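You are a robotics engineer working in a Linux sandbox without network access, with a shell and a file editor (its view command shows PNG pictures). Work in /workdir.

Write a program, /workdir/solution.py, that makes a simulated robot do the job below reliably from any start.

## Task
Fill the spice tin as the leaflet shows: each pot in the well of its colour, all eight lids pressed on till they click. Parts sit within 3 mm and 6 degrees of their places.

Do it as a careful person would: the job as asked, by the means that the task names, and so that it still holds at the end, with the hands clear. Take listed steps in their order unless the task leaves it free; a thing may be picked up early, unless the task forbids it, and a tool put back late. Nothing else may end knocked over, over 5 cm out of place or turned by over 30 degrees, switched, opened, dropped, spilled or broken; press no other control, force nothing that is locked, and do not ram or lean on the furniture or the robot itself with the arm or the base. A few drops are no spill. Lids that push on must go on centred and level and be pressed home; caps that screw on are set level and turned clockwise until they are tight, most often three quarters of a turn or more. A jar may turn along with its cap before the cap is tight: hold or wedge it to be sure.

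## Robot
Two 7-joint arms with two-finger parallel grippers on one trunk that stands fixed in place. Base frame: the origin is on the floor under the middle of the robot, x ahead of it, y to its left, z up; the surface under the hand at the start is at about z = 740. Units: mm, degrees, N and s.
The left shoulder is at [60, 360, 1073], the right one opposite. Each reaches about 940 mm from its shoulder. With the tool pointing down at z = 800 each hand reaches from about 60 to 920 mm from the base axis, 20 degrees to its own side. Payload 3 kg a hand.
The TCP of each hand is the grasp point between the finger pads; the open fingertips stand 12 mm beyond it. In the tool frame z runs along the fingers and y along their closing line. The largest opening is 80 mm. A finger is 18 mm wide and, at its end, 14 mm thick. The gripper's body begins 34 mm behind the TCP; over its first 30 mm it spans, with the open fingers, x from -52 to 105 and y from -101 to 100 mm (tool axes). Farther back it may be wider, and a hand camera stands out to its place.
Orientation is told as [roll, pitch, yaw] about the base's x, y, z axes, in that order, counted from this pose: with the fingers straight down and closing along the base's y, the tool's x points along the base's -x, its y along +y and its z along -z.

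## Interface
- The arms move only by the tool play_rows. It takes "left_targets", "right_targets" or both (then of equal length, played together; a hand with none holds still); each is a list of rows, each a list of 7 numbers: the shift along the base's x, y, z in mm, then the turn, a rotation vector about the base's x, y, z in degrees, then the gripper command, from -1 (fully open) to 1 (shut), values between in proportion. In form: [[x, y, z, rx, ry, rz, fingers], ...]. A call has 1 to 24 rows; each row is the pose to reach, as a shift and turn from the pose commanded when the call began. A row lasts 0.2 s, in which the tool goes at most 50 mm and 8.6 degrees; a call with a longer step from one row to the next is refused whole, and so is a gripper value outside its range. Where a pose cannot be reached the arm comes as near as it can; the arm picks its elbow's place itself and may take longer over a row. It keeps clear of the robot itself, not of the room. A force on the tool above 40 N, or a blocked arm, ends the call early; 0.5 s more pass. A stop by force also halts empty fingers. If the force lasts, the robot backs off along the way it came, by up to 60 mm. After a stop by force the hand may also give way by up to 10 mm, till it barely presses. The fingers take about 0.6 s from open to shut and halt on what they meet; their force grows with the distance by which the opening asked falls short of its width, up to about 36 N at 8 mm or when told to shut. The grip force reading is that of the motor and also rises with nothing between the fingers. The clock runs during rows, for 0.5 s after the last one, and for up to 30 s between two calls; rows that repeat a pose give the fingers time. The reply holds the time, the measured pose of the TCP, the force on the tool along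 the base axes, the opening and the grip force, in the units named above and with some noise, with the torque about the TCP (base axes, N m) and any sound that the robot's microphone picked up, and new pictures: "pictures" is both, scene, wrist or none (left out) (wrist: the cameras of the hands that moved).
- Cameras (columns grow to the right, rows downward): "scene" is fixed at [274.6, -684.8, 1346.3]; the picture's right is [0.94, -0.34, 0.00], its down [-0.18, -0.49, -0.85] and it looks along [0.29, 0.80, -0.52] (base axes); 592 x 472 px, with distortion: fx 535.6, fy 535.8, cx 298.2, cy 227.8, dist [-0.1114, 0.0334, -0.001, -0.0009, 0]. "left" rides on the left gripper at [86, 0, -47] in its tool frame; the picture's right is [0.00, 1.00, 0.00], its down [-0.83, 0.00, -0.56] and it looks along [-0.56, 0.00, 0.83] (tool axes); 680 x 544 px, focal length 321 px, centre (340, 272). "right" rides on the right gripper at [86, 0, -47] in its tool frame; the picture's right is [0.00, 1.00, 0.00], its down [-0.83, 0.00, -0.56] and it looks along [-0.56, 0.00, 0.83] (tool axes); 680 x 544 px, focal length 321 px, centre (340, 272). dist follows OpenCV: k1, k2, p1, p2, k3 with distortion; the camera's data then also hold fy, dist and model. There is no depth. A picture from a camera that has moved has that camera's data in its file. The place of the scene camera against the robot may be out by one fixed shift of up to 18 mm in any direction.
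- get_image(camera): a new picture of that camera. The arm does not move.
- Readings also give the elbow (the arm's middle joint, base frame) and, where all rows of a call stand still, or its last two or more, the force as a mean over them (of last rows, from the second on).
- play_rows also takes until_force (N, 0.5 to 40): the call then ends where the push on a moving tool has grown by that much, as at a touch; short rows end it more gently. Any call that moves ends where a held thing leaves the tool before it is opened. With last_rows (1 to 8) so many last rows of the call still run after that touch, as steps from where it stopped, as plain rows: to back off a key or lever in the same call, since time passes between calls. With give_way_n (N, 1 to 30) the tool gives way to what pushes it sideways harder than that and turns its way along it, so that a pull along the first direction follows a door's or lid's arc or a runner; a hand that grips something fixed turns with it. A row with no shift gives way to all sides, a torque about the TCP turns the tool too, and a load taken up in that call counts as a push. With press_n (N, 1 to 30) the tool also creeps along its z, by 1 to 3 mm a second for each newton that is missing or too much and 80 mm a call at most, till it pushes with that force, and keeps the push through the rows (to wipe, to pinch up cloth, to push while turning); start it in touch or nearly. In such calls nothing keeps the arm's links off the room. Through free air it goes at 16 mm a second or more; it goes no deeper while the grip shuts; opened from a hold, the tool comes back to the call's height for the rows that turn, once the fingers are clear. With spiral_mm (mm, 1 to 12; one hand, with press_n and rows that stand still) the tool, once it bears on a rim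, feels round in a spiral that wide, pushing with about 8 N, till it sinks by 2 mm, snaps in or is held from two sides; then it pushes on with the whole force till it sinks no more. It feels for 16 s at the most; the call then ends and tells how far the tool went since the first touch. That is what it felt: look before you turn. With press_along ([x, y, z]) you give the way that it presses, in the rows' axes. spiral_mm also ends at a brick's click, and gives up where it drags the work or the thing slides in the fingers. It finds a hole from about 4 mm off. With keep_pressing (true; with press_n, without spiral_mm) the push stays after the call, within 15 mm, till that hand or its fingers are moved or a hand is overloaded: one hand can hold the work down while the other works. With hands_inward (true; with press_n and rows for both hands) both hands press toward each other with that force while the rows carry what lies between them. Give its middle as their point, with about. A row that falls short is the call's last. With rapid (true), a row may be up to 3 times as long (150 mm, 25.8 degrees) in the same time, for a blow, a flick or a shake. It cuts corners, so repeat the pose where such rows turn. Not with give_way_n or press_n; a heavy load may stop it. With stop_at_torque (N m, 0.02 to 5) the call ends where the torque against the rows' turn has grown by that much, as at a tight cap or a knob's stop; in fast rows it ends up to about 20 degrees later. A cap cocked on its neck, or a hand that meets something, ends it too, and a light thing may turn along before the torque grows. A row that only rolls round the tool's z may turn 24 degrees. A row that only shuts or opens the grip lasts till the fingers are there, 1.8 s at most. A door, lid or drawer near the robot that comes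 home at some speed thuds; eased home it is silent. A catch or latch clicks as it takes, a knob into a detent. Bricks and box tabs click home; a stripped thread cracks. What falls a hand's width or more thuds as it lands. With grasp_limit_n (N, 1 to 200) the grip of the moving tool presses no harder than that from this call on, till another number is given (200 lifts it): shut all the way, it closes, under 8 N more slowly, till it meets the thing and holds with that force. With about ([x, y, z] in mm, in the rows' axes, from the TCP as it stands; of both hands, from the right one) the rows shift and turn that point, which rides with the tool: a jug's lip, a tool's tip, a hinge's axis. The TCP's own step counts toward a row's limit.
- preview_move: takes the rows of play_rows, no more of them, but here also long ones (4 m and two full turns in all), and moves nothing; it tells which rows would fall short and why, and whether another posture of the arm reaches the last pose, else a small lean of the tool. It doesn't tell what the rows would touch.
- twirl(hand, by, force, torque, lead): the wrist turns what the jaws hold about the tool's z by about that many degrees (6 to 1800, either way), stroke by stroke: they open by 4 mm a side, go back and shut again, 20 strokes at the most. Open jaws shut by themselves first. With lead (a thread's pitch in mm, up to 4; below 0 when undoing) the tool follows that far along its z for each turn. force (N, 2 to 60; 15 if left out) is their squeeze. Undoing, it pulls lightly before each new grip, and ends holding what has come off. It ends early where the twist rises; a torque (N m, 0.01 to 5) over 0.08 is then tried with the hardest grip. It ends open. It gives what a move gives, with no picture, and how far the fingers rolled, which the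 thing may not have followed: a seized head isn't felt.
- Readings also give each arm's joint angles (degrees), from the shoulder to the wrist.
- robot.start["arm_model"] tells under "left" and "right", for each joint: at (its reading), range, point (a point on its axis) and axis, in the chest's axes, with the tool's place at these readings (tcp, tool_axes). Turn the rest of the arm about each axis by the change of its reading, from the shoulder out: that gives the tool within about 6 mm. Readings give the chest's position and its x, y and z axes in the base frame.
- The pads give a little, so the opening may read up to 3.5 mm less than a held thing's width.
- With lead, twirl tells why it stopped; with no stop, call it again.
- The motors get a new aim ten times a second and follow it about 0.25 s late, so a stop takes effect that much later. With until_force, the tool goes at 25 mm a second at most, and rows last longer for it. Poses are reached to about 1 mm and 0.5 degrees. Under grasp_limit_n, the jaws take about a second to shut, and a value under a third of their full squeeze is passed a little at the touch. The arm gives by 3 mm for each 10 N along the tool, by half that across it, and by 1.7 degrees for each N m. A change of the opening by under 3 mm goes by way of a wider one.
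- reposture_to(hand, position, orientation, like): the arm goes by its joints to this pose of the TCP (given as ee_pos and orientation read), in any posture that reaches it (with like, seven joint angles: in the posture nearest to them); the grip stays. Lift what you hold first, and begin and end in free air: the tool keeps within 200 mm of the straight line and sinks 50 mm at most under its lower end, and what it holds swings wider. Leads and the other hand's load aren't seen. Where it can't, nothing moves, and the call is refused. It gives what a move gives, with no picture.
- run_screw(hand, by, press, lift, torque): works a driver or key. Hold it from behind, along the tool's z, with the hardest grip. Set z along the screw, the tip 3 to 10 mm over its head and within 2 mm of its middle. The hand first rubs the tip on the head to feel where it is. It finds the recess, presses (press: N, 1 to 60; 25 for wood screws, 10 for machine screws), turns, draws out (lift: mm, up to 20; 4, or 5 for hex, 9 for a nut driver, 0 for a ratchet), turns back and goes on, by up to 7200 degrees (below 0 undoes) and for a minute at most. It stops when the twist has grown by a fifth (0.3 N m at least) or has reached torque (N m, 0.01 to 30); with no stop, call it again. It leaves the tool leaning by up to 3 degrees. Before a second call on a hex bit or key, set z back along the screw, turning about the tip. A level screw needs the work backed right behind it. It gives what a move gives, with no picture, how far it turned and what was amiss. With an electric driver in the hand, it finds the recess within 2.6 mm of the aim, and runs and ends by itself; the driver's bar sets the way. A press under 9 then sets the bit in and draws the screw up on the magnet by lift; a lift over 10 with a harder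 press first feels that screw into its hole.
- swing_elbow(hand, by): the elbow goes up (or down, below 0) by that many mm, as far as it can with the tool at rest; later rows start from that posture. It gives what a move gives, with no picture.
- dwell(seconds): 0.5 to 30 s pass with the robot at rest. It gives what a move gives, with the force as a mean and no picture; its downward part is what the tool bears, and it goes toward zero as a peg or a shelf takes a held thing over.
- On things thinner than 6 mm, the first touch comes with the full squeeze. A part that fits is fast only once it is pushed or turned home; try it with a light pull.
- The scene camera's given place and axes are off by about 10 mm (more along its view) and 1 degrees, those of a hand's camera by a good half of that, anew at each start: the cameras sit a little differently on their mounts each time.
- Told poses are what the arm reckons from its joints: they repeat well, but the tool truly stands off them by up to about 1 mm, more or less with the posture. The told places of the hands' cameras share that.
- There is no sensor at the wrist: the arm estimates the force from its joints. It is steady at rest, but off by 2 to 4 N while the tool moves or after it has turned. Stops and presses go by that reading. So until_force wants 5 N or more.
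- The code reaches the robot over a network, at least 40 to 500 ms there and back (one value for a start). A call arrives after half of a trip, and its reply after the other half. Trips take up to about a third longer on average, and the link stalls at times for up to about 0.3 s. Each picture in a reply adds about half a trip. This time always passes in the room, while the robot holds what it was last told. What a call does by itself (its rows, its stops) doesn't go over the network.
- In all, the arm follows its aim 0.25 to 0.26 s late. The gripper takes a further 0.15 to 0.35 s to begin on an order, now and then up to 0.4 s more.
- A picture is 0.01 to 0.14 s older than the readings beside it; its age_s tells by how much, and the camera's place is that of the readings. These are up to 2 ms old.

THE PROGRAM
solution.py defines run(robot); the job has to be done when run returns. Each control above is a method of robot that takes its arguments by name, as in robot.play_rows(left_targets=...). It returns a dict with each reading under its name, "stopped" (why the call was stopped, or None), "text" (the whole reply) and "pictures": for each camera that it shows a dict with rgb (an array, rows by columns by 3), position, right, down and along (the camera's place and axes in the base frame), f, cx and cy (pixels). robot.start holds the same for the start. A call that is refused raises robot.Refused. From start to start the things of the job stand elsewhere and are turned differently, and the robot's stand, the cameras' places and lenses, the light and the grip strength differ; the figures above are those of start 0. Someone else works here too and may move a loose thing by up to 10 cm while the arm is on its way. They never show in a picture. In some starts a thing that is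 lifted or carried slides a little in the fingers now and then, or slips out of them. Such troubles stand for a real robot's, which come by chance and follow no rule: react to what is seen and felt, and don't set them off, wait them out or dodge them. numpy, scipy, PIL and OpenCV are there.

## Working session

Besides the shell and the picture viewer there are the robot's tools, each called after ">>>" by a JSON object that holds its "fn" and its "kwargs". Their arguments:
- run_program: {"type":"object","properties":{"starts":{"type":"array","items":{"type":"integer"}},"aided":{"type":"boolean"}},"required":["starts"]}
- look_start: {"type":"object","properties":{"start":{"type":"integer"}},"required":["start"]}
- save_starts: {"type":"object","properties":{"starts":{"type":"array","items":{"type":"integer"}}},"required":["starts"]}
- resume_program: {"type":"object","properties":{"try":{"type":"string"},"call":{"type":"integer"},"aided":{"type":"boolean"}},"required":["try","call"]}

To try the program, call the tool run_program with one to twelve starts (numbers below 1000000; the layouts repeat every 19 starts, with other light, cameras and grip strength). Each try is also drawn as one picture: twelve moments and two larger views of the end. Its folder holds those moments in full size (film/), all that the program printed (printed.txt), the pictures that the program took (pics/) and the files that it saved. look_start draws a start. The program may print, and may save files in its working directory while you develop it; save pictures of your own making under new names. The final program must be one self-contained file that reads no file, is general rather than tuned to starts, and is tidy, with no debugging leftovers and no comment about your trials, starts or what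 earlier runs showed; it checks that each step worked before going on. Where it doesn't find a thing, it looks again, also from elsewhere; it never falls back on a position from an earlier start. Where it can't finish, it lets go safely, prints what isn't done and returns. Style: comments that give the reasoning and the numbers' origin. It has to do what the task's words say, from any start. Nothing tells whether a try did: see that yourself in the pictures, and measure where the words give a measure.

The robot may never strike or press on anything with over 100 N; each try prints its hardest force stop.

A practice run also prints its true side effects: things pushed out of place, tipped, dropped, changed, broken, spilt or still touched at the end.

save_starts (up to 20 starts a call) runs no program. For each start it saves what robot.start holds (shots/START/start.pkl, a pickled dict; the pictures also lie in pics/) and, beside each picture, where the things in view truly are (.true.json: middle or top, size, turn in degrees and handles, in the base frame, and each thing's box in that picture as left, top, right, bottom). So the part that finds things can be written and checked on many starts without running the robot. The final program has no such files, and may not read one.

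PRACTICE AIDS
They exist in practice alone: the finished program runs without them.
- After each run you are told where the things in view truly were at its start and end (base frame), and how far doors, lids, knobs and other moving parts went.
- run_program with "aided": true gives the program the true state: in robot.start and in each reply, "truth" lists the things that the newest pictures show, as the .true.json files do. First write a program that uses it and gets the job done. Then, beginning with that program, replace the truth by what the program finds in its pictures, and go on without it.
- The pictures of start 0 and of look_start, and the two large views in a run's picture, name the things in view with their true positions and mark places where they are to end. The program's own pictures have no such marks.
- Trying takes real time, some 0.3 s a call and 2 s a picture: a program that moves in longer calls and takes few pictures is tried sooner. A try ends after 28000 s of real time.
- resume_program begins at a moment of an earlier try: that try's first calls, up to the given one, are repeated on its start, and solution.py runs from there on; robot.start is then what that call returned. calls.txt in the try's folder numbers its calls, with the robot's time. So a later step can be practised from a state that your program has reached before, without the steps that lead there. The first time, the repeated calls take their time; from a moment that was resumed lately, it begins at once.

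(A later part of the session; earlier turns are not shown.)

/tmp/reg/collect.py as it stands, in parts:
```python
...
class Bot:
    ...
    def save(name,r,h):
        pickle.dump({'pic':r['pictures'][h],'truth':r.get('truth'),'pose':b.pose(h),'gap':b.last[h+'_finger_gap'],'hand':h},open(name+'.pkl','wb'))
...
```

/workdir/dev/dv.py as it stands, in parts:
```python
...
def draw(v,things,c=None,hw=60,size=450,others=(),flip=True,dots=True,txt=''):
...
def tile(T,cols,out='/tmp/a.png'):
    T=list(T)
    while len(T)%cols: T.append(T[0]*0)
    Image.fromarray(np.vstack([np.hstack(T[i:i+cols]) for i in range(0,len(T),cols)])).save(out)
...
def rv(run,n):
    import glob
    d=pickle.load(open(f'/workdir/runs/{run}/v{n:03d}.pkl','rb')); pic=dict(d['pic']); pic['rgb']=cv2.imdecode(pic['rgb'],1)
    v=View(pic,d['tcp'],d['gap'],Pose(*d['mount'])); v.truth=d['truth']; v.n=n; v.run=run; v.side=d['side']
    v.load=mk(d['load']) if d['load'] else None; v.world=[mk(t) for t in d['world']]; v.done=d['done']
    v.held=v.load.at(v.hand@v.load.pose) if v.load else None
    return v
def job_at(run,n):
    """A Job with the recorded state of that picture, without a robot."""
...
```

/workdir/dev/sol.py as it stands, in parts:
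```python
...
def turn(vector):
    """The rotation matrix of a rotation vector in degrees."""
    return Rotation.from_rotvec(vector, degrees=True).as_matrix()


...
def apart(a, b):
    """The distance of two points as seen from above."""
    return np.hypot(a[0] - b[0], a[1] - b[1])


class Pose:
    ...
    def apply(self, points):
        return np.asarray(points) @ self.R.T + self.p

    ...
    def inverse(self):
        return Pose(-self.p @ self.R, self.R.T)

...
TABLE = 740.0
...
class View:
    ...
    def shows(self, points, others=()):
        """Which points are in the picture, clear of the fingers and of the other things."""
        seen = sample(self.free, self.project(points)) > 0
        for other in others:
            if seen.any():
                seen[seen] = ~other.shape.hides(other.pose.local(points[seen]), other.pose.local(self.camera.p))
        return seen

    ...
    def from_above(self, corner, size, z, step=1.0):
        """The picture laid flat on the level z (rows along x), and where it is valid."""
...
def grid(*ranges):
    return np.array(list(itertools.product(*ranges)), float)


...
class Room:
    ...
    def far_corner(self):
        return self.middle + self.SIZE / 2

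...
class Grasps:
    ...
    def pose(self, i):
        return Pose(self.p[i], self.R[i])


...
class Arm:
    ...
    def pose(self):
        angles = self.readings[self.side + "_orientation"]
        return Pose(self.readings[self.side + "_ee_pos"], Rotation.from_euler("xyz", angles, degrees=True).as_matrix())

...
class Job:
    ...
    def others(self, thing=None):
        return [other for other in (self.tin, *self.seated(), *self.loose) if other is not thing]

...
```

```bash
cd /workdir && sed -n 162,169p runs/025_start143/calls.txt | cut -c1-300; ls runs/025_start143 | grep -v "^v[0-9]"; cat > dev/t1.py <<'E'
from dv import *
T=[draw(rv('025_start143',n),[],None,70,500) for n in (48,49,50)]
tile(T,3)
for n in (48,49,50): v=rv('025_start143',n); print(v.hand.p,v.hand.yaw,v.gap,[(t['name'],t['centre'],t['yaw']) for t in v.truth if apart(t['centre'],(548,-36))<140])
E
python3 dev/t1.py
```

```text
162 320.6 s play_rows
163 320.9 s get_image
164 324.2 s play_rows
165 324.4 s get_image
166 327.6 s play_rows
167 328.9 s play_rows
168 332.0 s play_rows
169 334.3 s play_rows
calls.txt
film
film.png
log.txt
pics
printed.txt
solution.py
[546.4 -36.4 868. ] -40.11351867030783 67.6 [('chilli pot', [548.0, -36.0, 759.0], -166.0), ('cumin pot', [668.0, -98.0, 771.0], -159.0), ('pot lid', [541.0, 40.0, 752.0], 89.0)]
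[547.9 -36.6 810.2] -40.12322281525899 67.6 [('chilli pot', [548.0, -36.0, 759.0], -166.0), ('cumin pot', [668.0, -98.0, 771.0], -159.0), ('pot lid', [541.0, 40.0, 752.0], 89.0)]
[785.1 167.8 887.9] -94.26533684474394 48.6 [('cumin pot', [668.0, -98.0, 771.0], -159.0), ('pot lid', [541.0, 40.0, 752.0], 89.0)]
```

View /tmp/a.png

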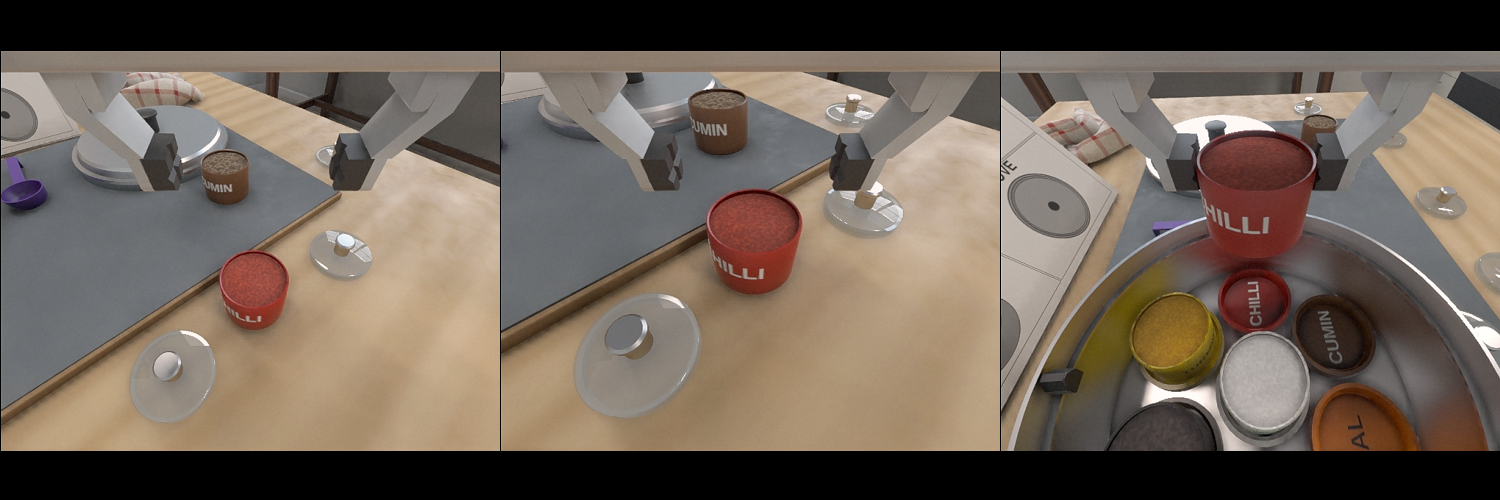

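```bash
cd /workdir && cat > dev/t1.py <<'E'
from dv import *
run='025_start147'; j=job_at(run,30); back=j.room.far_corner[0]
F=Pose((back+35,j.tin.pose.p[1],TABLE),turn(-60*Y))
best=[]
for n in range(1,120):
    try: v=rv(run,n)
    except Exception: break
    P=F.apply(grid(range(0,300,30),range(-230,231,30),[0]))
    best.append((v.shows(P,j.others()).mean(),n))
best.sort(reverse=True); print(best[:5])
v=rv(run,best[0][1]); v.camera=F.inverse()@v.camera
im,ok=v.from_above((-20,-300),(900,1500),0,0.4)
Image.fromarray(np.uint8(im[::-1,::-1])).save('/tmp/a.png')
E
python3 dev/t1.py; ls *.png dev/*.png /tmp/*.png 2>/dev/null | head -20
```

```text
[(np.float64(0.74375), 3), (np.float64(0.625), 8), (np.float64(0.6125), 6), (np.float64(0.55625), 11), (np.float64(0.49375), 1)]
/tmp/a.png
/tmp/b.png
/tmp/m0.png
/tmp/m1.png
```

View /tmp/a.png

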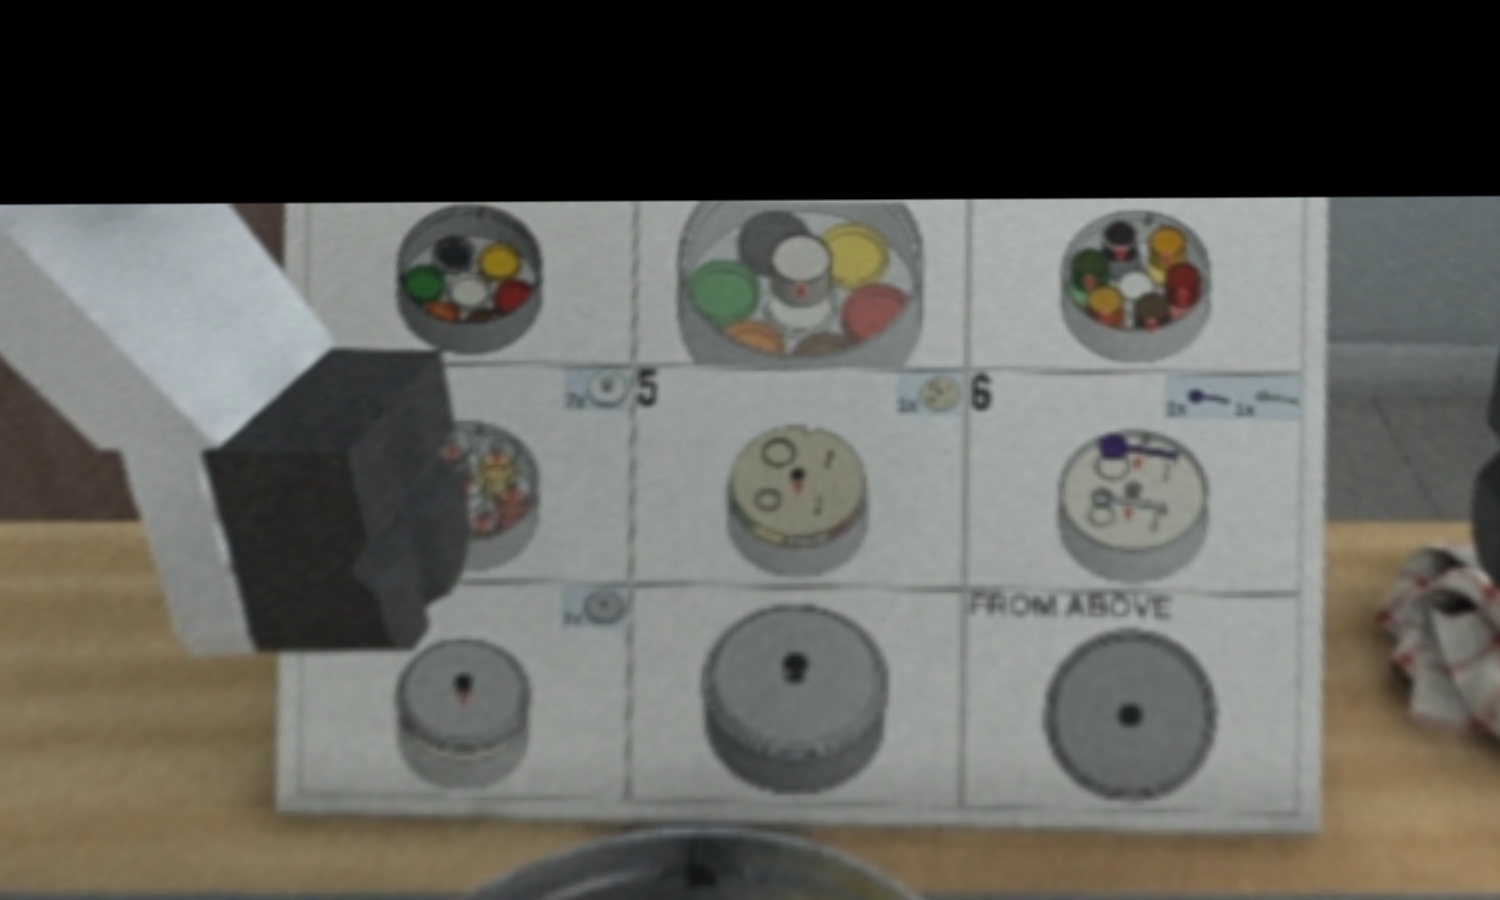

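```bash
cd /workdir; ls; wc -l src/*; cat build.sh; cat src/a_model.py src/b_vision.py
```

```text
__pycache__
build.sh
data
dev
lib0.py
mont.py
pics
runs
shots
solution.py
src
start0
tr.py
  244 src/a_model.py
  218 src/b_vision.py
  328 src/c_find.py
  258 src/d_plan.py
  126 src/e_arm.py
  658 src/f_job.py
 1832 total
#!/bin/sh
cd /workdir; cat src/[a-z]_*.py > dev/sol.py
if [ "$1" = final ]; then cp dev/sol.py solution.py; else cat dev/sol.py dev/debug_tail.py > solution.py; fi
if [ "$1" = resume ]; then shift; python3 dev/mkresume.py "$@" >> solution.py; cat dev/resume_tail.py >> solution.py; fi
python3 -m py_compile solution.py
"""Fill the spice tin: seven pots, their lids, the inner plate, two measures, the big lid.

Every part is described by a few upright tubes. That one description gives the outline that
is fitted to the hand cameras' pictures, tells what hides what, and is the obstacle that the
grasp planner keeps the hand off. Units: mm, degrees, N.
"""
import contextlib
import copy
import itertools

import cv2
import numpy as np
from scipy.optimize import least_squares, linear_sum_assignment
from scipy.spatial.transform import Rotation

# ------------------------------------------------------------------------------ geometry

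X, Y, Z = np.eye(3)


def unit(v):
    return v / np.maximum(np.linalg.norm(v, axis=-1, keepdims=True), 1e-9)


def dot(a, b):
    return (a * b).sum(-1)


def turn(vector):
    """The rotation matrix of a rotation vector in degrees."""
    return Rotation.from_rotvec(vector, degrees=True).as_matrix()


def turn_vector(matrix):
    return Rotation.from_matrix(matrix).as_rotvec(degrees=True)


def heading(v):
    return np.degrees(np.arctan2(v[1], v[0]))


def towards(angle):
    """The level unit vector of a heading (or of an array of them)."""
    a = np.radians(angle)
    return np.stack([np.cos(a), np.sin(a), 0 * a], axis=-1)


def wrap(angle):
    return (angle + 180) % 360 - 180


def apart(a, b):
    """The distance of two points as seen from above."""
    return np.hypot(a[0] - b[0], a[1] - b[1])


class Pose:
    def __init__(self, p=(0, 0, 0), R=np.eye(3)):
        self.p, self.R = np.array(p, float), R

    def __matmul__(self, other):
        return Pose(self.apply(other.p), self.R @ other.R)

    def apply(self, points):
        return np.asarray(points) @ self.R.T + self.p

    def local(self, points):
        return (np.asarray(points) - self.p) @ self.R

    def inverse(self):
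        return Pose(-self.p @ self.R, self.R.T)

    def shifted(self, by):
        return Pose(self.p + by, self.R)

    def at_height(self, z):
        return self.shifted((z - self.p[2]) * Z)

    @property
    def tilt(self):
        return np.degrees(np.arccos(np.clip(self.R[2, 2], -1, 1)))

    @property
    def yaw(self):
        """The turn about the vertical that is left when the tilt is taken out."""
        R = self.R
        return heading((R[0, 0] + R[1, 1], R[1, 0] - R[0, 1]))


def upright(p, yaw=0.0):
    return Pose(p, turn(yaw * Z))


# ----------------------------------------------------------------------------- the parts
# Sizes are measured by triangulation in calibrated hand-camera pictures. A part's origin is
# the middle of its foot (of the bowl's foot for a measure), with z up.

TABLE = 740.0
BOARD = TABLE + 12          # top of the grey board on which most parts lie


def tube(outer, bottom, top, inner=0.0, at=(0, 0)):
    return at[0], at[1], inner, outer, bottom, top


class Shape:
    """Tubes are solid and show edges, blocks are only solid, lines are only edges.

    The first tube is the part's body. If that is of glass, it hides nothing from below.
    """

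    def __init__(self, tubes=(), blocks=(), lines=(), glass=False):
        self.glass = glass
        self.tubes, self.blocks = np.reshape(tubes, (-1, 6)), np.reshape(blocks, (-1, 6))
        self.solids = np.r_[self.tubes, self.blocks]
        points, tangents = [], []
        for x, y, inner, outer, bottom, top in tubes:
            for r, z in ((outer, top), (outer, bottom), (inner, top)):
                angles = np.linspace(0, 360, int(10 * np.sqrt(r)), endpoint=False)
                points.append((x, y, z) + r * towards(angles))
                tangents.append(towards(angles + 90))
        for a, b in np.reshape(lines, (-1, 2, 3)):
            count = max(3, int(np.linalg.norm(b - a) / 2))
            points.append(np.linspace(a, b, count + 2)[1:-1])
            tangents.append(np.tile(unit(b - a), (count, 1)))
        self.points, self.tangents = np.vstack(points), np.vstack(tangents)
        self.radius = np.hypot(*self.points[:, :2].T).max()
        self.height = self.points[:, 2].max()
        self.round = not self.solids[:, :2].any()
        self.large = self.radius > 90

    def edges(self, eye):
        """Edge points and their directions, with the flanks that the tubes show to this eye."""
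        tall = self.tubes[self.tubes[:, 5] - self.tubes[:, 4] > 9]
        centre, radius = tall[:, :2], tall[:, 3:4]
        sight = eye[:2] - centre
        cosine = np.minimum(radius / np.linalg.norm(sight, axis=1, keepdims=True), 1)
        foot = centre + radius * cosine * unit(sight)
        side = radius * np.sqrt(1 - cosine ** 2) * unit(sight)[:, ::-1] * (1, -1)
        flanks = [np.c_[foot + sign * side, tall[:, 4] * (1 - k) + tall[:, 5] * k][cosine[:, 0] < 0.8]
                  for sign in (-1, 1) for k in (0.2, 0.4, 0.6, 0.8)]
        flanks = np.vstack(flanks)
        return np.r_[self.points, flanks], np.r_[self.tangents, np.tile(Z, (len(flanks), 1))]

    def hides(self, points, eye):
        """Which of the points lie behind one of the solids, seen from the eye."""
        x, y, inner, outer, bottom, top = self.solids[int(self.glass and eye[2] < 0):].T[:, :, None]
        skin = 0.3                                  # a solid must not hide its own edges
        dx, dy, dz = (eye - points).T + 1e-6
        px, py = points[:, 0] - x, points[:, 1] - y
        ends = np.sort([(bottom + skin - points[:, 2]) / dz, (top - skin - points[:, 2]) / dz], 0)
        ends = np.clip(ends, 0, 1)
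        nearest = np.clip(-(px * dx + py * dy) / (dx * dx + dy * dy), *ends)
        closest = np.hypot(px + nearest * dx, py + nearest * dy)
        farthest = np.hypot(px + ends * dx, py + ends * dy).max(0)
        return ((ends[1] > ends[0]) & (closest < outer - skin) & (farthest > inner + skin)).any(0)


def measure_shape(radius, floor, height):
    """A tapered bowl with a flat handle that ends in a foot 88 from the bowl's middle along x."""
    sides = -5.35, 5.35
    return Shape([tube(radius, height - 0.1, height, radius - 1.45), tube(floor, 0, 1.5)],
                 [tube(radius - 0.5, 2, height, radius - 1.45)]
                 + [tube(5, height - 2.5, height, at=(x, 0)) for x in np.linspace(radius + 4, 83, 13)],
                 [[(radius, y, height), (88, y, height)] for y in sides]
                 + [[(88, y, 0), (88, y, height)] for y in sides] + [[(88, y, height) for y in sides]])


# The wells' places, as on the leaflet; the tin's key points along its y.
WELLS = {"salt": np.zeros(3)}
WELLS.update({name: 64 * towards(angle) for name, angle in (
    ("chilli", 0), ("turmeric", 60), ("mustard", 120), ("curry leaf", 180), ("dal", 240), ("cumin", 300))})
WELL_FLOOR, LEDGE, BIG_LID_SEAT, RIM = 4.0, 62.0, 67.0, 76.0       # above the tin's foot
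LID_SEAT, PLATE_TOP = 32.0, 3.6                                     # above a pot's, the plate's
PURPLE_RING, STEEL_RING = (-36, 42), (-36, -42)

TIN = Shape([tube(99.7, 0, RIM, 96.9), tube(97, LEDGE - 3, LEDGE, 93.3)]
            + [tube(29.9, WELL_FLOOR, 14.1, 27.2, at) for at in WELLS.values()],
            [tube(6, LEDGE, 74, at=(0, 93))])
TIN_WALL = Shape(TIN.tubes[:1])
POT = Shape([tube(24.7, 1.6, 37.9, 23.2), tube(23.2, 30, 35.3), tube(23, 0, 5)], [tube(24.7, 1.6, 35)])
POT_LID = Shape([tube(27.5, 0.4, 8.5), tube(6.8, 9, 20.6), tube(8.5, 20.6, 22.9), tube(7.1, 21, 24.1)], glass=True)
PLATE = Shape([tube(95.8, 0, PLATE_TOP), tube(8.6, PLATE_TOP, 16), tube(11, 16, 20.5),
               tube(23.6, PLATE_TOP, 7.8, 20.8, PURPLE_RING), tube(18.1, PLATE_TOP, 7.7, 15.4, STEEL_RING)]
              + [tube(2.5, PLATE_TOP, 16.5, at=(38, y + side)) for y in (-42, 42) for side in (-9.2, 9.2)],
              lines=[((x, 86, PLATE_TOP), (x, 95, PLATE_TOP)) for x in (-6, 6)])
PURPLE, STEEL = measure_shape(20, 14.7, 14.9), measure_shape(14.1, 9.8, 11.1)
BIG_LID = Shape([tube(102.4, 0, 12.3), tube(93.8, 12.3, 19.5), tube(90.8, 17, 22.2),
                 tube(11.9, 22.2, 39), tube(15, 39, 45)])


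class Thing:
    def __init__(self, name, shape, pose):
        self.name, self.shape, self.pose = name, shape, pose

    def at(self, pose):
        twin = copy.copy(self)
        twin.pose = pose
        return twin

    @property
    def middle(self):
        return self.pose.apply(self.shape.height / 2 * Z)

    @property
    def points(self):
        return self.pose.apply(self.shape.points)

    @property
    def fallen(self):
        return self.pose.tilt > 50


def distance_to(thing, points, girth=0.0):
    """How far points (or level discs) are from the thing; what is under a standing one counts as inside."""
    x, y, inner, outer, bottom, top = thing.shape.solids.T[:, :, None]
    px, py, pz = thing.pose.local(points).T
    radial = np.hypot(px - x, py - y)
    sideways = np.maximum(radial - outer, inner - radial) - girth
    return np.maximum(np.maximum(sideways, pz - top), (bottom if thing.fallen else -12) - pz).min(0)


# ------------------------------------------------------------------------------ the hand
# Hand poses use the frame in which the orientation readings are zero: z runs from the
# fingertips up to the wrist, y along the closing line, and the camera stands out along -x.

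FINGERTIP = 12.0


def slab(x0, x1, y0, y1, z):
    return [(x0, y0, z), (x1, y0, z), (x1, y1, z), (x0, y1, z)]


def finger_pieces(gap, hollow=False):
    """Each piece is the hull of a lower and an upper rectangle.

    Above the pad a finger bends outward. The camera looks through that hollow; the planner
    counts it as solid, to be safe.
    """
    inside = (8, 16, 13) if hollow else (0, 5, 0)
    finger = np.array([slab(-9, 9, 0, 14, -FINGERTIP) + slab(-9, 9, 0, 15.5, 6),
                       slab(-9, 9, inside[0], 15.5, 6) + slab(-10.5, 10.5, inside[1], 26.5, 21),
                       slab(-10.5, 10.5, inside[1], 26.5, 21) + slab(-10.5, 10.5, inside[2], 26.5, 34)]) + gap / 2 * Y
    return np.r_[finger, finger * (1, -1, 1)]


# -------------------------------------------------------------------------------- vision

CAMERA_AXES = turn(-34.2 * Y) @ np.array([Y, X, -Z]).T      # right, down, along in the hand
NOMINAL_MOUNT = Pose((-86, 0, 47), CAMERA_AXES)


def sample(image, pixels):
    pixels = np.asarray(pixels, np.float32)
    grid = pixels.reshape(-1, pixels.shape[-2], 2)
    values = cv2.remap(image, grid, None, cv2.INTER_LINEAR, borderMode=cv2.BORDER_REPLICATE)
    return values.reshape(pixels.shape[:-1] + image.shape[2:])


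def edge_field(image):
    """Cosine and sine of twice the gradient's angle, fading where there is only grain.

    Faint edges (glass) thus count as much as strong ones, and clutter averages to zero.
    """
    gx, gy = (cv2.Sobel(image, cv2.CV_32F, *order) / 8 for order in ((1, 0), (0, 1)))
    xx, yy, xy = (cv2.transform(a * b, np.ones((1, 3))) for a, b in ((gx, gx), (gy, gy), (gx, gy)))
    return np.dstack([xx - yy, 2 * xy]) / (xx + yy + 8)[..., None]


class View:
    """One hand-camera picture with the place from which it was taken."""

    def __init__(self, picture, tcp, gap, mount):
        self.rgb = picture["rgb"]
        self.image = cv2.GaussianBlur(self.rgb.astype(np.float32), (0, 0), 0.6)
        self.field = edge_field(self.image)
        self.focal = picture["f"]
        self.centre = np.array([picture["cx"], picture["cy"]]) - 0.5
        # The picture's axes are told more finely than the hand's orientation.
        axes = turn(turn_vector(np.transpose([picture[key] for key in ("right", "down", "along")])))
        self.hand, self.gap = Pose(tcp, axes @ CAMERA_AXES.T), gap
        self.set_mount(mount)

    def set_mount(self, mount):
        self.camera = self.hand @ mount
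        self.free = np.zeros(self.rgb.shape[:2], np.uint8)
        self.free[1:-1, 1:-1] = 1
        palm = np.array(slab(-20, 20, -101, 101, 34) + slab(-20, 20, -101, 101, 50))
        self.blank(self.hand.apply([*finger_pieces(self.gap, hollow=True), palm]))
        self.free = cv2.erode(self.free, np.ones((7, 7)))

    def blank(self, pieces):
        """Disregard what lies within the outlines of these sets of points."""
        for piece in pieces:
            cv2.fillConvexPoly(self.free, cv2.convexHull(np.int32(self.project(piece))), 0)

    def project(self, points):
        q = self.camera.local(points)
        return q[..., :2] / np.maximum(q[..., 2:], 1) * self.focal + self.centre

    def shows(self, points, others=()):
        """Which points are in the picture, clear of the fingers and of the other things."""
        seen = sample(self.free, self.project(points)) > 0
        for other in others:
            if seen.any():
                seen[seen] = ~other.shape.hides(other.pose.local(points[seen]), other.pose.local(self.camera.p))
        return seen

    def without(self, things, pieces=()):
        """A copy that is blind along these things' edges, so that they cannot pass for another's."""
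        twin = copy.copy(self)
        twin.free = self.free.copy()
        twin.blank(piece for piece in pieces if self.camera.local(piece)[:, 2].min() > 20)
        for thing in things:
            points, tangents = outline(thing, self, things)
            strokes = self.project(thing.pose.apply(points[:, None] + tangents[:, None] * [[-2.5], [2.5]]))
            cv2.polylines(twin.free, list(np.int32(strokes.round())), False, 0, 2)
        return twin

    def blurred(self, sigma):
        """A copy whose edges are felt from this many pixels away, with the wood's grain taken out."""
        twin, free = copy.copy(self), np.float32(self.free)[..., None]
        grain = cv2.blur(self.field * free, (51, 51)) / (cv2.blur(free, (51, 51))[..., None] + 0.01)
        twin.field = cv2.GaussianBlur((self.field - grain) * free, (0, 0), sigma)
        return twin

    def normals(self, points, tangents):
        """The direction across each edge in the picture."""
        return unit(self.project(points + 0.1 * tangents) - self.project(points))[..., ::-1] * (1, -1)

    def edginess(self, points, tangents, shifts=0):
        """From 1 where the picture has an edge along the tangent to -1 where it runs across."""
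        nx, ny = np.moveaxis(self.normals(points, tangents), -1, 0)
        field = sample(self.field, self.project(points + shifts))
        return field[..., 0] * (nx * nx - ny * ny) + field[..., 1] * 2 * nx * ny

    def nearest_edges(self, pixels, normals, width):
        """Signed distance along each normal to a strong edge near by, and how sure that is."""
        steps = np.arange(-width - 1, width + 1.1, 0.5)
        profile = sample(self.image, pixels[:, None] + normals[:, None] * steps[:, None])
        slope = np.linalg.norm(profile[:, 2:] - profile[:, :-2], axis=2)
        before, here, after, steps = slope[:, :-2], slope[:, 1:-1], slope[:, 2:], steps[2:-2]
        sure = ((here >= before) & (here > after)) * here ** 2 / (here ** 2 + 36)
        best = np.arange(len(pixels)), np.argmax(sure * here ** 0.3 / (1 + (steps / width) ** 2), 1)
        bend = np.minimum(before - 2 * here + after, -1e-3)[best]
        return steps[best[1]] + 0.25 * (before - after)[best] / bend, sure[best]

    def from_above(self, corner, size, z, step=1.0):
        """The picture laid flat on the level z (rows along x), and where it is valid."""
        K = np.array([[self.focal, 0, self.centre[0]], [0, self.focal, self.centre[1]], Z])
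        H = K @ self.camera.R.T @ np.c_[step * Y, step * X, (*corner, z) - self.camera.p]
        flat = [cv2.warpPerspective(image, H, (size[1], size[0]), flags=cv2.WARP_INVERSE_MAP | 1)
                for image in (self.image, self.free)]
        depth = H[2, 0] * np.arange(size[1]) + H[2, 1] * np.arange(size[0])[:, None] + H[2, 2]
        return flat[0], (flat[1] > 0) & (depth > 0)


def outline(thing, view, others=()):
    """The thing's edge points and tangents that this view shows, in the thing's frame."""
    points, tangents = thing.shape.edges(thing.pose.local(view.camera.p))
    seen = view.shows(thing.pose.apply(points), [thing, *others])
    return points[seen], tangents[seen]


def support(thing, views, others=(), doubt=30):
    """How well the pictures bear out the thing's outline: about 0.7 if true, 0 by chance.

    Doubt is a number of points counted as blank, so that a few lucky ones prove nothing.
    """
    total, count = 0.0, doubt
    for view in views:
        points, tangents = outline(thing, view, others)
        if len(points):
            total += view.edginess(thing.pose.apply(points), tangents @ thing.pose.R.T).sum()
            count += len(points)
    return total / count


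def grid(*ranges):
    return np.array(list(itertools.product(*ranges)), float)


def best_shift(thing, shifts, views, others=()):
    """The thing moved by that one of many small shifts with which it fits the views best."""
    total = np.zeros(len(shifts))
    for view in views:
        points, tangents = outline(thing, view, others)
        if len(points):
            total += view.edginess(thing.pose.apply(points), tangents @ thing.pose.R.T, shifts[:, None]).sum(1)
    return thing.at(thing.pose.shifted(shifts[total.argmax()]))


def best_turn(thing, attitudes, views, others=()):
    """The thing in that one of many attitudes in which it fits the views best."""
    total, R = np.zeros(len(attitudes)), np.swapaxes(attitudes, 1, 2)
    for view in views:
        points, tangents = outline(thing, view, others)
        if len(points):
            total += view.edginess(points @ R + thing.pose.p, tangents @ R).sum(1)
    return thing.at(Pose(thing.pose.p, attitudes[total.argmax()]))


# How far a fit may be expected to move a thing: mm along, then degrees about x, y and z.
FLAT = (10, 10, 0, 0, 0, 10)
FREE = (10, 10, 10, 15, 15, 15)


def fit(thing, views, others=(), freedom=FREE, widths=(4, 3, 2, 1.5, 1.5), axes=np.eye(3)):
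    """The thing moved so that its outline lies on the pictures' edges (robust Gauss-Newton).

    Edges are sought within each of the widths (pixels) in turn; freedom counts in the axes.
    """
    scale = np.kron(np.eye(2), axes) * np.r_[freedom[:3], np.radians(freedom[3:])]
    moved = np.zeros(6)
    for width in widths:
        pivot = thing.middle
        rows = []
        for view in views:
            points, tangents = outline(thing, view, others)
            if not len(points):
                continue
            points = thing.pose.apply(points)
            pixels, normals = view.project(points), view.normals(points, tangents @ thing.pose.R.T)
            q = view.camera.local(points)
            # Pixels that an edge moves along its normal for each mm that its point moves.
            gain = np.c_[normals, -(normals * q[:, :2]).sum(1) / q[:, 2]] * view.focal / q[:, 2:]
            gain = gain @ view.camera.R.T
            rows.append(np.c_[np.c_[gain, np.cross(points - pivot, gain)] @ scale,
                              np.transpose(view.nearest_edges(pixels, normals, width))])
        if not rows:
            break
        rows = np.vstack(rows)
        J, miss, sure, step = rows[:, :6], rows[:, 6], rows[:, 7], np.zeros(6)
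        for _ in range(6):
            weighted = J.T * sure / (1 + ((miss - J @ step) / (0.35 * width)) ** 2)
            step = np.linalg.solve(weighted @ J + np.eye(6), weighted @ miss - moved)
        moved += step
        shift, spin = np.split(scale @ step, 2)
        thing = thing.at(Pose(pivot + shift, turn(np.degrees(spin))) @ thing.pose.shifted(-pivot))
    return thing


# Edges of a wide-open finger (pad, its border with the metal, the metal's outline), measured
# with a camera whose mount was known from a bundle adjustment.
FINGER_EDGES = np.array([
    [(-6.0, 1.0, -11.9), (-6.0, 8.5, -11.9)], [(-8.68, 9.39, -11.6), (-9.03, 9.34, 5.6)],
    [(-8.0, 8.0, 5.8), (8.0, 8.0, 5.8)], [(8.75, 1.0, 5.34), (8.75, 7.6, 5.34)],
    [(-8.77, 14.17, -11.0), (-8.78, 14.48, 5.0)], [(-9.03, 16.27, 6.82), (-10.21, 24.22, 20.55)],
    [(9.03, 8.72, 7.12), (9.9, 15.17, 18.35)]]) + 40 * Y
OPEN_FINGERS = Shape(lines=np.r_[FINGER_EDGES, FINGER_EDGES * (1, -1, 1)])


def find_mount(views):
    """The camera's true pose in the hand, from where its open fingers appear in the views."""
    fixed = [copy.copy(view) for view in views]
    for view in fixed:
        view.camera, view.free = NOMINAL_MOUNT, np.pad(np.ones_like(view.free)[4:-4, 4:-4], 4)
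    # A mount is off by some 3 mm across the view and 5 mm along it: search four times as far.
    across, along = np.arange(-13, 13, 0.8), np.arange(-21, 21, 1.5)
    fingers = best_shift(Thing("fingers", OPEN_FINGERS, Pose()), grid(across, across, along) @ CAMERA_AXES.T, fixed[:3])
    fingers = fit(fingers, fixed, freedom=(3, 3, 3, 1, 1, 1), widths=(5, 4, 3, 2, 1.5, 1.5))
    return fingers.pose.inverse() @ NOMINAL_MOUNT, support(fingers, fixed)
```

```bash
cd /workdir; cat src/c_find.py
```

```text
# ----------------------------------------------------------------------- finding the parts

# Support of true parts is 0.6 to 0.85; that of a part's outline on a look-alike is under 0.6.
CLEAR, LIKELY, FAINT = 0.7, 0.5, 0.35


def ring_centres(view, radius, z):
    """Where the view shows something like a circle of this radius on the level z, and how well."""
    step = 1.0 if radius < 50 else 2.0
    corner = view.camera.p[:2] - 400 * step ** 0.5          # farther off, the view is too slanting
    flat, valid = view.from_above(corner, (int(800 / step ** 0.5),) * 2, z, step)
    field = edge_field(flat) * valid[..., None]
    half = int(radius / step) + 3
    rows, columns = np.mgrid[-half:half + 1, -half:half + 1]
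    ring = np.exp(-(np.hypot(rows, columns) - radius / step) ** 2 / 1.5)
    angle = 2 * np.arctan2(rows, columns)
    score = sum(cv2.filter2D(field[..., i], -1, wave(angle) * ring / ring.sum(), borderType=cv2.BORDER_CONSTANT)
                for i, wave in enumerate((np.cos, np.sin)))
    peaks = np.argwhere((score == cv2.dilate(score, np.ones((21, 21)))) & (score > 0.2))
    return [(score[tuple(peak)], np.r_[corner + step * peak, z]) for peak in peaks]


def explains(thing, eye, centre):
    """Whether a circle seen from the eye about this centre is just one of the thing's own."""
    tubes = thing.shape.tubes
    axis_points = thing.pose.apply(np.linspace(tubes[:, [0, 1, 4]], tubes[:, [0, 1, 5]], 4))
    return np.linalg.norm(np.cross(axis_points - eye, unit(centre - eye)), axis=-1).min() < 9


def nearest_views(views, point, others=(), count=4):
    """The nearest views, those first in which the point's surroundings are free to see."""
    around = point + 20 * towards(np.arange(0, 360, 45))
    return sorted(views, key=lambda view: np.linalg.norm(view.camera.p - point)
                  - 400 * view.shows(around, others).mean())[:count]


def attitudes(yaws, pitches=(0,), rolls=(0,)):
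    return Rotation.from_euler("ZYX", grid(yaws, pitches, rolls), degrees=True).as_matrix()


def spun(thing, views, others=(), most=180):
    """The thing turned about its own axis, by so much at the most, to where its outline fits best."""
    if thing.shape.round:
        return thing
    # A measure across the board's edge (12 high, 88 from the bowl) slopes by up to 9 degrees.
    slopes = (0, -4.5, 4.5, -9, 9) if most == 180 and not thing.shape.large else (0,)
    return best_turn(thing, thing.pose.R @ attitudes(range(-most, most + 1), slopes), views, others)


def settle(thing, views, others=(), tipped=True):
    """The best fit near the thing's pose, and its support: flat on table or board, else leaning."""
    eye, top = views[0].camera.p, thing.shape.tubes[0, 5] * Z
    sight = thing.pose.apply(top) - eye
    results = []
    for level in (TABLE, BOARD):
        foot = eye + sight * (level + top[2] - eye[2]) / sight[2] - top
        flat = fit(thing.at(upright(foot, thing.pose.yaw)), views, others, FLAT)
        results.append((flat, support(flat, views, others)))
    starts = [thing] if max(value for _, value in results) < CLEAR else []
    if tipped and starts:
        # Try it tipped every way about the circle that was seen, nearer and farther as well.
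        shifts = grid((-1.5, 0, 1.5), (-1.5, 0, 1.5), range(-9, 10, 3)) @ [X, Y, sight / sight[2]]
        leaning = []
        for tilt, angle in itertools.product((12, 24), range(0, 360, 45)):
            pose = Pose(eye + sight, turn(tilt * towards(angle))) @ upright(-top, thing.pose.yaw)
            leaning.append(best_shift(thing.at(pose), shifts, views, others))
        starts += sorted(leaning, key=lambda start: -support(start, views, others))[:3]
    for start in starts:
        free = fit(start, views, others)
        results.append((free, support(free, views, others) - 0.04))     # freedom alone gains this much
    return max(results, key=lambda result: result[1])


def unexplained(views, spots, count):
    """The few spots above which the views show the most edges that run in all directions."""
    strengths, spots = [], np.array(spots)
    for view in views:
        field = view.blurred(1.5).field
        size = np.linalg.norm(field, axis=2, keepdims=True)
        mean = cv2.GaussianBlur(np.dstack([size, field]) * size, (0, 0), 16)
        varied = sample(mean[..., 0] - np.hypot(mean[..., 1], mean[..., 2]), view.project(spots + 20 * Z))
        strengths.append(np.where(view.shows(spots + 20 * Z), np.log(varied + 1e-3), np.nan))
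    strengths = np.array(strengths) - np.nanmedian(strengths)
    score, best = np.nansum(strengths, 0) / (np.isfinite(strengths).sum(0) + 1), []
    for _ in range(count):
        best.append(spots[score.argmax()])
        score[apart(spots.T, best[-1]) < 40] = -np.inf
    return best


def tilted_all_round(tilts, spacing):
    return np.concatenate([attitudes(np.arange(0, 360, spacing / max(np.sin(np.radians(tilt)), 0.01)), [tilt])
                           for tilt in tilts])


# A round part may lie any way. A measure rests on a face or a side, and its handle may be propped up.
ANY_WAY = tilted_all_round(range(0, 181, 18), 15)
MEASURE_WAYS = attitudes(range(0, 360, 5), (0, -20), (0, 84, -84, 180))


def tumbled(shape, spot, views, others, across=range(-28, 29, 4), up=(0, 12)):
    """The best fit of a small part in any attitude, lying at one of these distances from the spot."""
    shifts = grid(across, across, up)
    soft = [view.blurred(2.2 * view.focal / np.linalg.norm(view.camera.p - spot)) for view in views]
    starts = []
    for R in ANY_WAY if shape.round else MEASURE_WAYS:
        foot = np.r_[R[:2, 2] * shape.height / 2, (shape.points @ R[2]).min()]
        starts.append(best_shift(Thing("", shape, Pose(spot - foot, R)), shifts, soft, others))
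    starts.sort(key=lambda start: -support(start, soft, others, 300))
    fits = [fit(start, views, others, (5, 5, 2, 8, 8, 8), (7, 5, 3, 2, 1.5)) for start in starts[:12]]
    return max(fits, key=lambda thing: support(thing, views, others, 300) * has_room(thing, others))


def propped(shape, spot, views, others):
    """The best fit of a large part that may lean on something near the spot: by its rim, then by its knob."""
    radius, level = shape.tubes[0, [3, 5]]
    rim = Shape(lines=[radius * towards(angle + np.array([-2, 2])) + level * Z for angle in range(0, 360, 18)])
    knob = Shape(shape.tubes[~shape.tubes[:, :2].any(1) & (shape.tubes[:, 3] < 20)])
    soft = [view.blurred(3.5 * view.focal / np.linalg.norm(view.camera.p - spot)) for view in views]
    coarse = grid(range(-91, 92, 7), range(-91, 92, 7), range(0, 120, 9))
    fine = grid(*[np.arange(-18, 19, 1.5)] * 3)
    rims = [best_shift(Thing("", rim, Pose(spot, R)), coarse, soft) for R in tilted_all_round(range(0, 41, 8), 8)]
    rims.sort(key=lambda guess: -support(guess, soft))
    knobs = [best_shift(Thing("", knob, fit(guess, views, widths=(12, 9, 6, 4)).pose), fine, views) for guess in rims[:12]]
    top = max(knobs, key=lambda guess: support(guess, views)).pose @ Pose(shape.height * Z)
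    rocked = [Thing("", shape, top @ Pose(R=R) @ Pose(-shape.height * Z))
              for R in attitudes([0], range(-10, 11, 2), range(-10, 11, 2))]
    return fit(spun(max(rocked, key=lambda guess: support(guess, views)), views, others), views, others)


def identify(suspect, views, others):
    """The part as close views show it in the suspect's place, or None if there is none."""
    others = nearby(others, suspect.middle, suspect.shape)
    views = nearest_views(views, suspect.middle, others)
    spot = np.r_[suspect.middle[:2], max(suspect.points[:, 2].min(), TABLE + 8)]
    thing = tumbled(suspect.shape, spot, views, others, range(-15, 16, 3), range(-8, 9, 4))
    if thing.shape is POT:                                      # its two ends differ only by the recess
        overturned = fit(thing.at(thing.pose @ Pose(POT.height * Z, turn(180 * X))), views, others)
        thing = max(thing, overturned, key=lambda guess: support(guess, views, others, 300))
    if not thing.fallen:
        thing = settle(thing, views, others, tipped=False)[0]
    return thing if support(thing, views, others) > LIKELY and has_room(thing, others) else None


def is_gone(thing, views, others):
    """Whether near views have the thing's place in sight, and yet do not show it."""
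    views = [view for view in nearest_views(views, thing.middle, others, 3)
             if view.shows(thing.points, others).mean() > 0.7 and np.linalg.norm(view.camera.p - thing.middle) < 400]
    return len(views) > 1 and support(fit(thing, views, others, (2, 2, 1, 1, 1, 2)), views, others) < FAINT


def has_room(thing, others):
    """Whether the thing could really be there, and not in the table or in another part."""
    return thing.points[:, 2].min() > TABLE - 5 and not any(
        np.linalg.norm(thing.middle - other.middle) < 15 or distance_to(other, thing.points).min() < -7
        for other in others if not other.shape.large)


def nearby(things, point, shape):
    return [thing for thing in things if apart(thing.pose.p, point) < thing.shape.radius + shape.radius + 90]


def search(shapes, views, others=(), farthest=np.inf, levels=((TABLE + BOARD) / 2,)):
    """One thing for each of the shapes, as far as the views show them, none of them an 'other'.

    Each sighting of a shape's main circle is fitted in several views. Clear cases are taken
    at once; the doubtful rest is then also tried tipped, and competes by support.
    """
    wanted, found = list(shapes), []
    sightings = [(value, shape, view.camera.p, centre)
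                 for shape in dict.fromkeys(shapes) for view in views for level in levels
                 for value, centre in ring_centres(view, shape.tubes[0, 3], level + shape.tubes[0, 5])]
    sightings.sort(key=lambda sighting: -sighting[0])

    def take(thing):
        taken = any(np.linalg.norm(thing.middle - old.middle) < 22 for old in (*found, *others) if old.shape is not TIN)
        if thing.shape in wanted and thing.middle[0] < farthest and not taken:
            wanted.remove(thing.shape)
            found.append(thing)

    for tipped in (False, True):
        doubtful = []
        for _, shape, eye, centre in sightings:
            known, tried = [*others, *found], [thing for thing, _ in doubtful if thing.shape is shape]
            if shape not in wanted or len(tried) > 24 or any(explains(old, eye, centre) for old in known):
                continue
            if sum(explains(old, eye, centre) for old in tried) > 1:
                continue
            known = nearby(known, centre, shape)
            near = nearest_views(views, centre, known)
            along_sight = np.outer(range(-12, 13), centre - eye) / (centre - eye)[2]
            thing = best_shift(Thing("", shape, Pose(centre - shape.tubes[0, 5] * Z)), along_sight, near, known)
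            thing, value = settle(spun(thing, near, known), near, known, tipped)
            if value > CLEAR:
                take(thing)
            else:
                doubtful.append((thing, value))
    for thing, value in sorted(doubtful, key=lambda result: -result[1]):
        if value > LIKELY:
            take(thing)
    return found


def simplest(guesses, views, others=()):
    """Of fits with ever more freedom, a later one wins only if it fits clearly better."""
    values = [support(guess, views, others) - 0.07 * rank for rank, guess in enumerate(guesses)]
    return guesses[np.argmax(values)]


def in_the_hand(load, view, others):
    """The load as the view shows it: as it was or slid down, else shifted and swung between the pads."""
    held = load.at(view.hand @ load.pose)
    closing, axis = view.hand.R[:, 1], held.pose.R[:, 2]
    axes = np.c_[np.cross(closing, axis), closing, axis]
    guesses = []
    for shift, swing in ((0, 0), (2, 3), (7, 21)):
        spin = swing * (view.gap > 20)                          # held by its bowl, a measure can turn too
        swung = [view.hand @ Pose(R=turn(angle * Y)) @ load.pose for angle in range(-swing, swing + 1, 3)]
        slides = grid(np.arange(-shift, shift + 0.1, 0.5), [-0.5, 0, 0.5], np.arange(-14, 3, 0.5)) @ axes.T
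        starts = [best_shift(load.at(pose), slides, [view], others) for pose in swung]
        start = max((spun(start, [view], others, spin) for start in starts),
                    key=lambda guess: support(guess, [view], others))
        guesses.append(fit(start, [view], others, (shift, 0.3, 3, 0.3, swing, 3), (6, 4, 3, 2, 2), axes))
    return simplest(guesses, [view], others)


def in_or_askew(due, views, others):
    """The part that the views show where this one is due, in its seat or askew on it, or None."""
    shifts = grid(range(-7, 8), range(-7, 8), np.arange(0, 13, 1.5))
    tilts = [0 * Z, *(7 * towards(np.arange(0, 360, 60))), *(15 * towards(np.arange(0, 360, 45)))]
    askew = []
    for tilt in tilts:
        start = due.at(Pose(due.pose.p, turn(tilt * min(1, 40 / due.shape.radius)) @ due.pose.R))
        askew.append(fit(best_shift(start, shifts, views, others), views, others))
    flat = fit(due, views, others, (2, 2, 0, 0, 0, 2), (6, 4, 3, 2))
    # An empty seat's circles can lend a measure or a tipped pot a support of 0.45.
    blinkered = [view.without(others) for view in views]
    trials = ((flat, FAINT if due.shape.round else LIKELY),
              (max(askew, key=lambda guess: support(guess, blinkered, others)), LIKELY))
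    guesses = [guess for guess, least in trials if support(guess, blinkered, others) > least]
    return simplest(guesses, views, others) if guesses else None


def colour_of(points, views, others):
    """Median red/green, blue/green and brightness (log scale) of the points in the views."""
    colours = [sample(view.image, view.project(points))[view.shows(points, others)] for view in views]
    red, green, blue = np.log(np.median(np.vstack([*colours, (128, 128, 128)]), 0) + 8)
    return np.array([red - green, blue - green, green / 2])


# Mean colour_of each spice and of each well's floor; light and camera change them by about 0.1.
SPICE_COLOURS = {"salt": (0, 0, 2.6), "chilli": (0.8, -0.15, 2.0), "turmeric": (0.3, -1.15, 2.45),
                 "mustard": (0.1, 0, 1.95), "curry leaf": (-0.2, -0.4, 2.2), "dal": (0.25, -0.8, 2.4),
                 "cumin": (0.15, -0.2, 2.15)}
WELL_COLOURS = {"salt": (0, 0, 2.5), "chilli": (0.55, -0.05, 2.05), "turmeric": (0.2, -1.15, 2.3),
                "mustard": (0, 0, 1.8), "curry leaf": (-0.55, -0.55, 2.2), "dal": (0.55, -0.5, 2.1),
                "cumin": (0.2, -0.1, 2.05)}
PATCH = 18 * towards(np.arange(0, 360, 10))         # inside a pot's or well's rim, outside a lid's knob


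def name_pots(pots, names, views, others):
    """Give each pot one of the names, so that the spices' colours agree best over all."""
    if not pots:
        return
    colours = [colour_of(pot.pose.apply(PATCH + 36.5 * Z), nearest_views(views, pot.middle), others) for pot in pots]
    misfit = [[np.sum((colour - SPICE_COLOURS[name]) ** 2) for name in names] for colour in colours]
    for i, j in zip(*linear_sum_assignment(misfit)):
        pots[i].name = names[j]


def turned_by_colour(tin, views, filled=()):
    """The wells' outline repeats every 60 degrees: take the turn at which their colours agree."""
    def misfit(pose):
        total = 0
        for name, at in WELLS.items():
            z, expected = (41, SPICE_COLOURS[name]) if name in filled else (8, WELL_COLOURS[name])
            total += np.sum((colour_of(pose.apply(at + PATCH + z * Z), views, [Thing("", TIN, pose)]) - expected) ** 2)
        return total
    return tin.at(min((tin.pose @ upright((0, 0, 0), yaw) for yaw in range(0, 360, 60)), key=misfit))


class Room:
    """The board, the wall at the table's left end and the leaflet that leans behind the board."""

    SIZE = np.array([335, 850])         # of the board, which lies square to the table

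    def __init__(self, views, tin):
        corner, size = np.round(tin.pose.p[:2] - (330, 700)), (560, 1400)
        boardlike = np.zeros(size, np.float32)
        for view in views:
            flat, valid = view.from_above(corner, size, BOARD)
            warmth = np.ma.array((flat[..., 0] - flat[..., 2]) / (flat[..., 0] + flat[..., 2] + 1), mask=~valid)
            # Grey board lies just in front of the tin, bare wood at the near end of this window.
            grey, wood = np.ma.median(warmth[165:225, 550:850]), np.ma.median(warmth[:70, 450:950])
            share = (warmth - grey) / (wood - grey)
            boardlike += np.ma.clip(1 - 3 * abs(share), -1, 1).filled(0)
        sums = cv2.boxFilter(boardlike, -1, tuple(self.SIZE[::-1]), anchor=(0, 0), borderType=cv2.BORDER_CONSTANT)
        self.middle = corner + np.unravel_index(np.argmax(sums), size) + self.SIZE / 2
        self.snags = []                 # the hand's poses at which something has gone wrong

    @property
    def far_corner(self):
        return self.middle + self.SIZE / 2

    @property
    def leaflet(self):
        """Beyond this x, the leaflet's foot and drawings can pass for parts."""
        return self.far_corner[0] + 12

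    def edge_pieces(self):
        """Short boxes that cover the board's edge."""
        corners = np.c_[self.middle + self.SIZE / 2 * [(-1, -1), (1, -1), (1, 1), (-1, 1), (-1, -1)], np.zeros(5)]
        posts = np.linspace(corners[:-1], corners[1:], 15)[:, :, None] + (slab(-8, 8, -8, 8, TABLE) + slab(-8, 8, -8, 8, BOARD))
        return np.concatenate([posts[:-1], posts[1:]], 2).reshape(-1, 16, 3)

    def off_board(self, points):
        """How far outside the board's outline the points are; negative inside."""
        return (abs(np.asarray(points)[..., :2] - self.middle) - self.SIZE / 2).max(-1)

    def clearance(self, points):
        x, y, z = np.moveaxis(points, -1, 0)
        # The leaflet's foot is at least 15 behind the board, and it leans back by 30 degrees.
        # The table, and with it the free room, ends 175 beyond the board.
        back, left = self.far_corner
        return np.minimum.reduce([z - TABLE, np.maximum(z - BOARD, self.off_board(points) - 2),
                                  back + 15 + 0.57 * (z - TABLE) - x, left + 155 - y])
```

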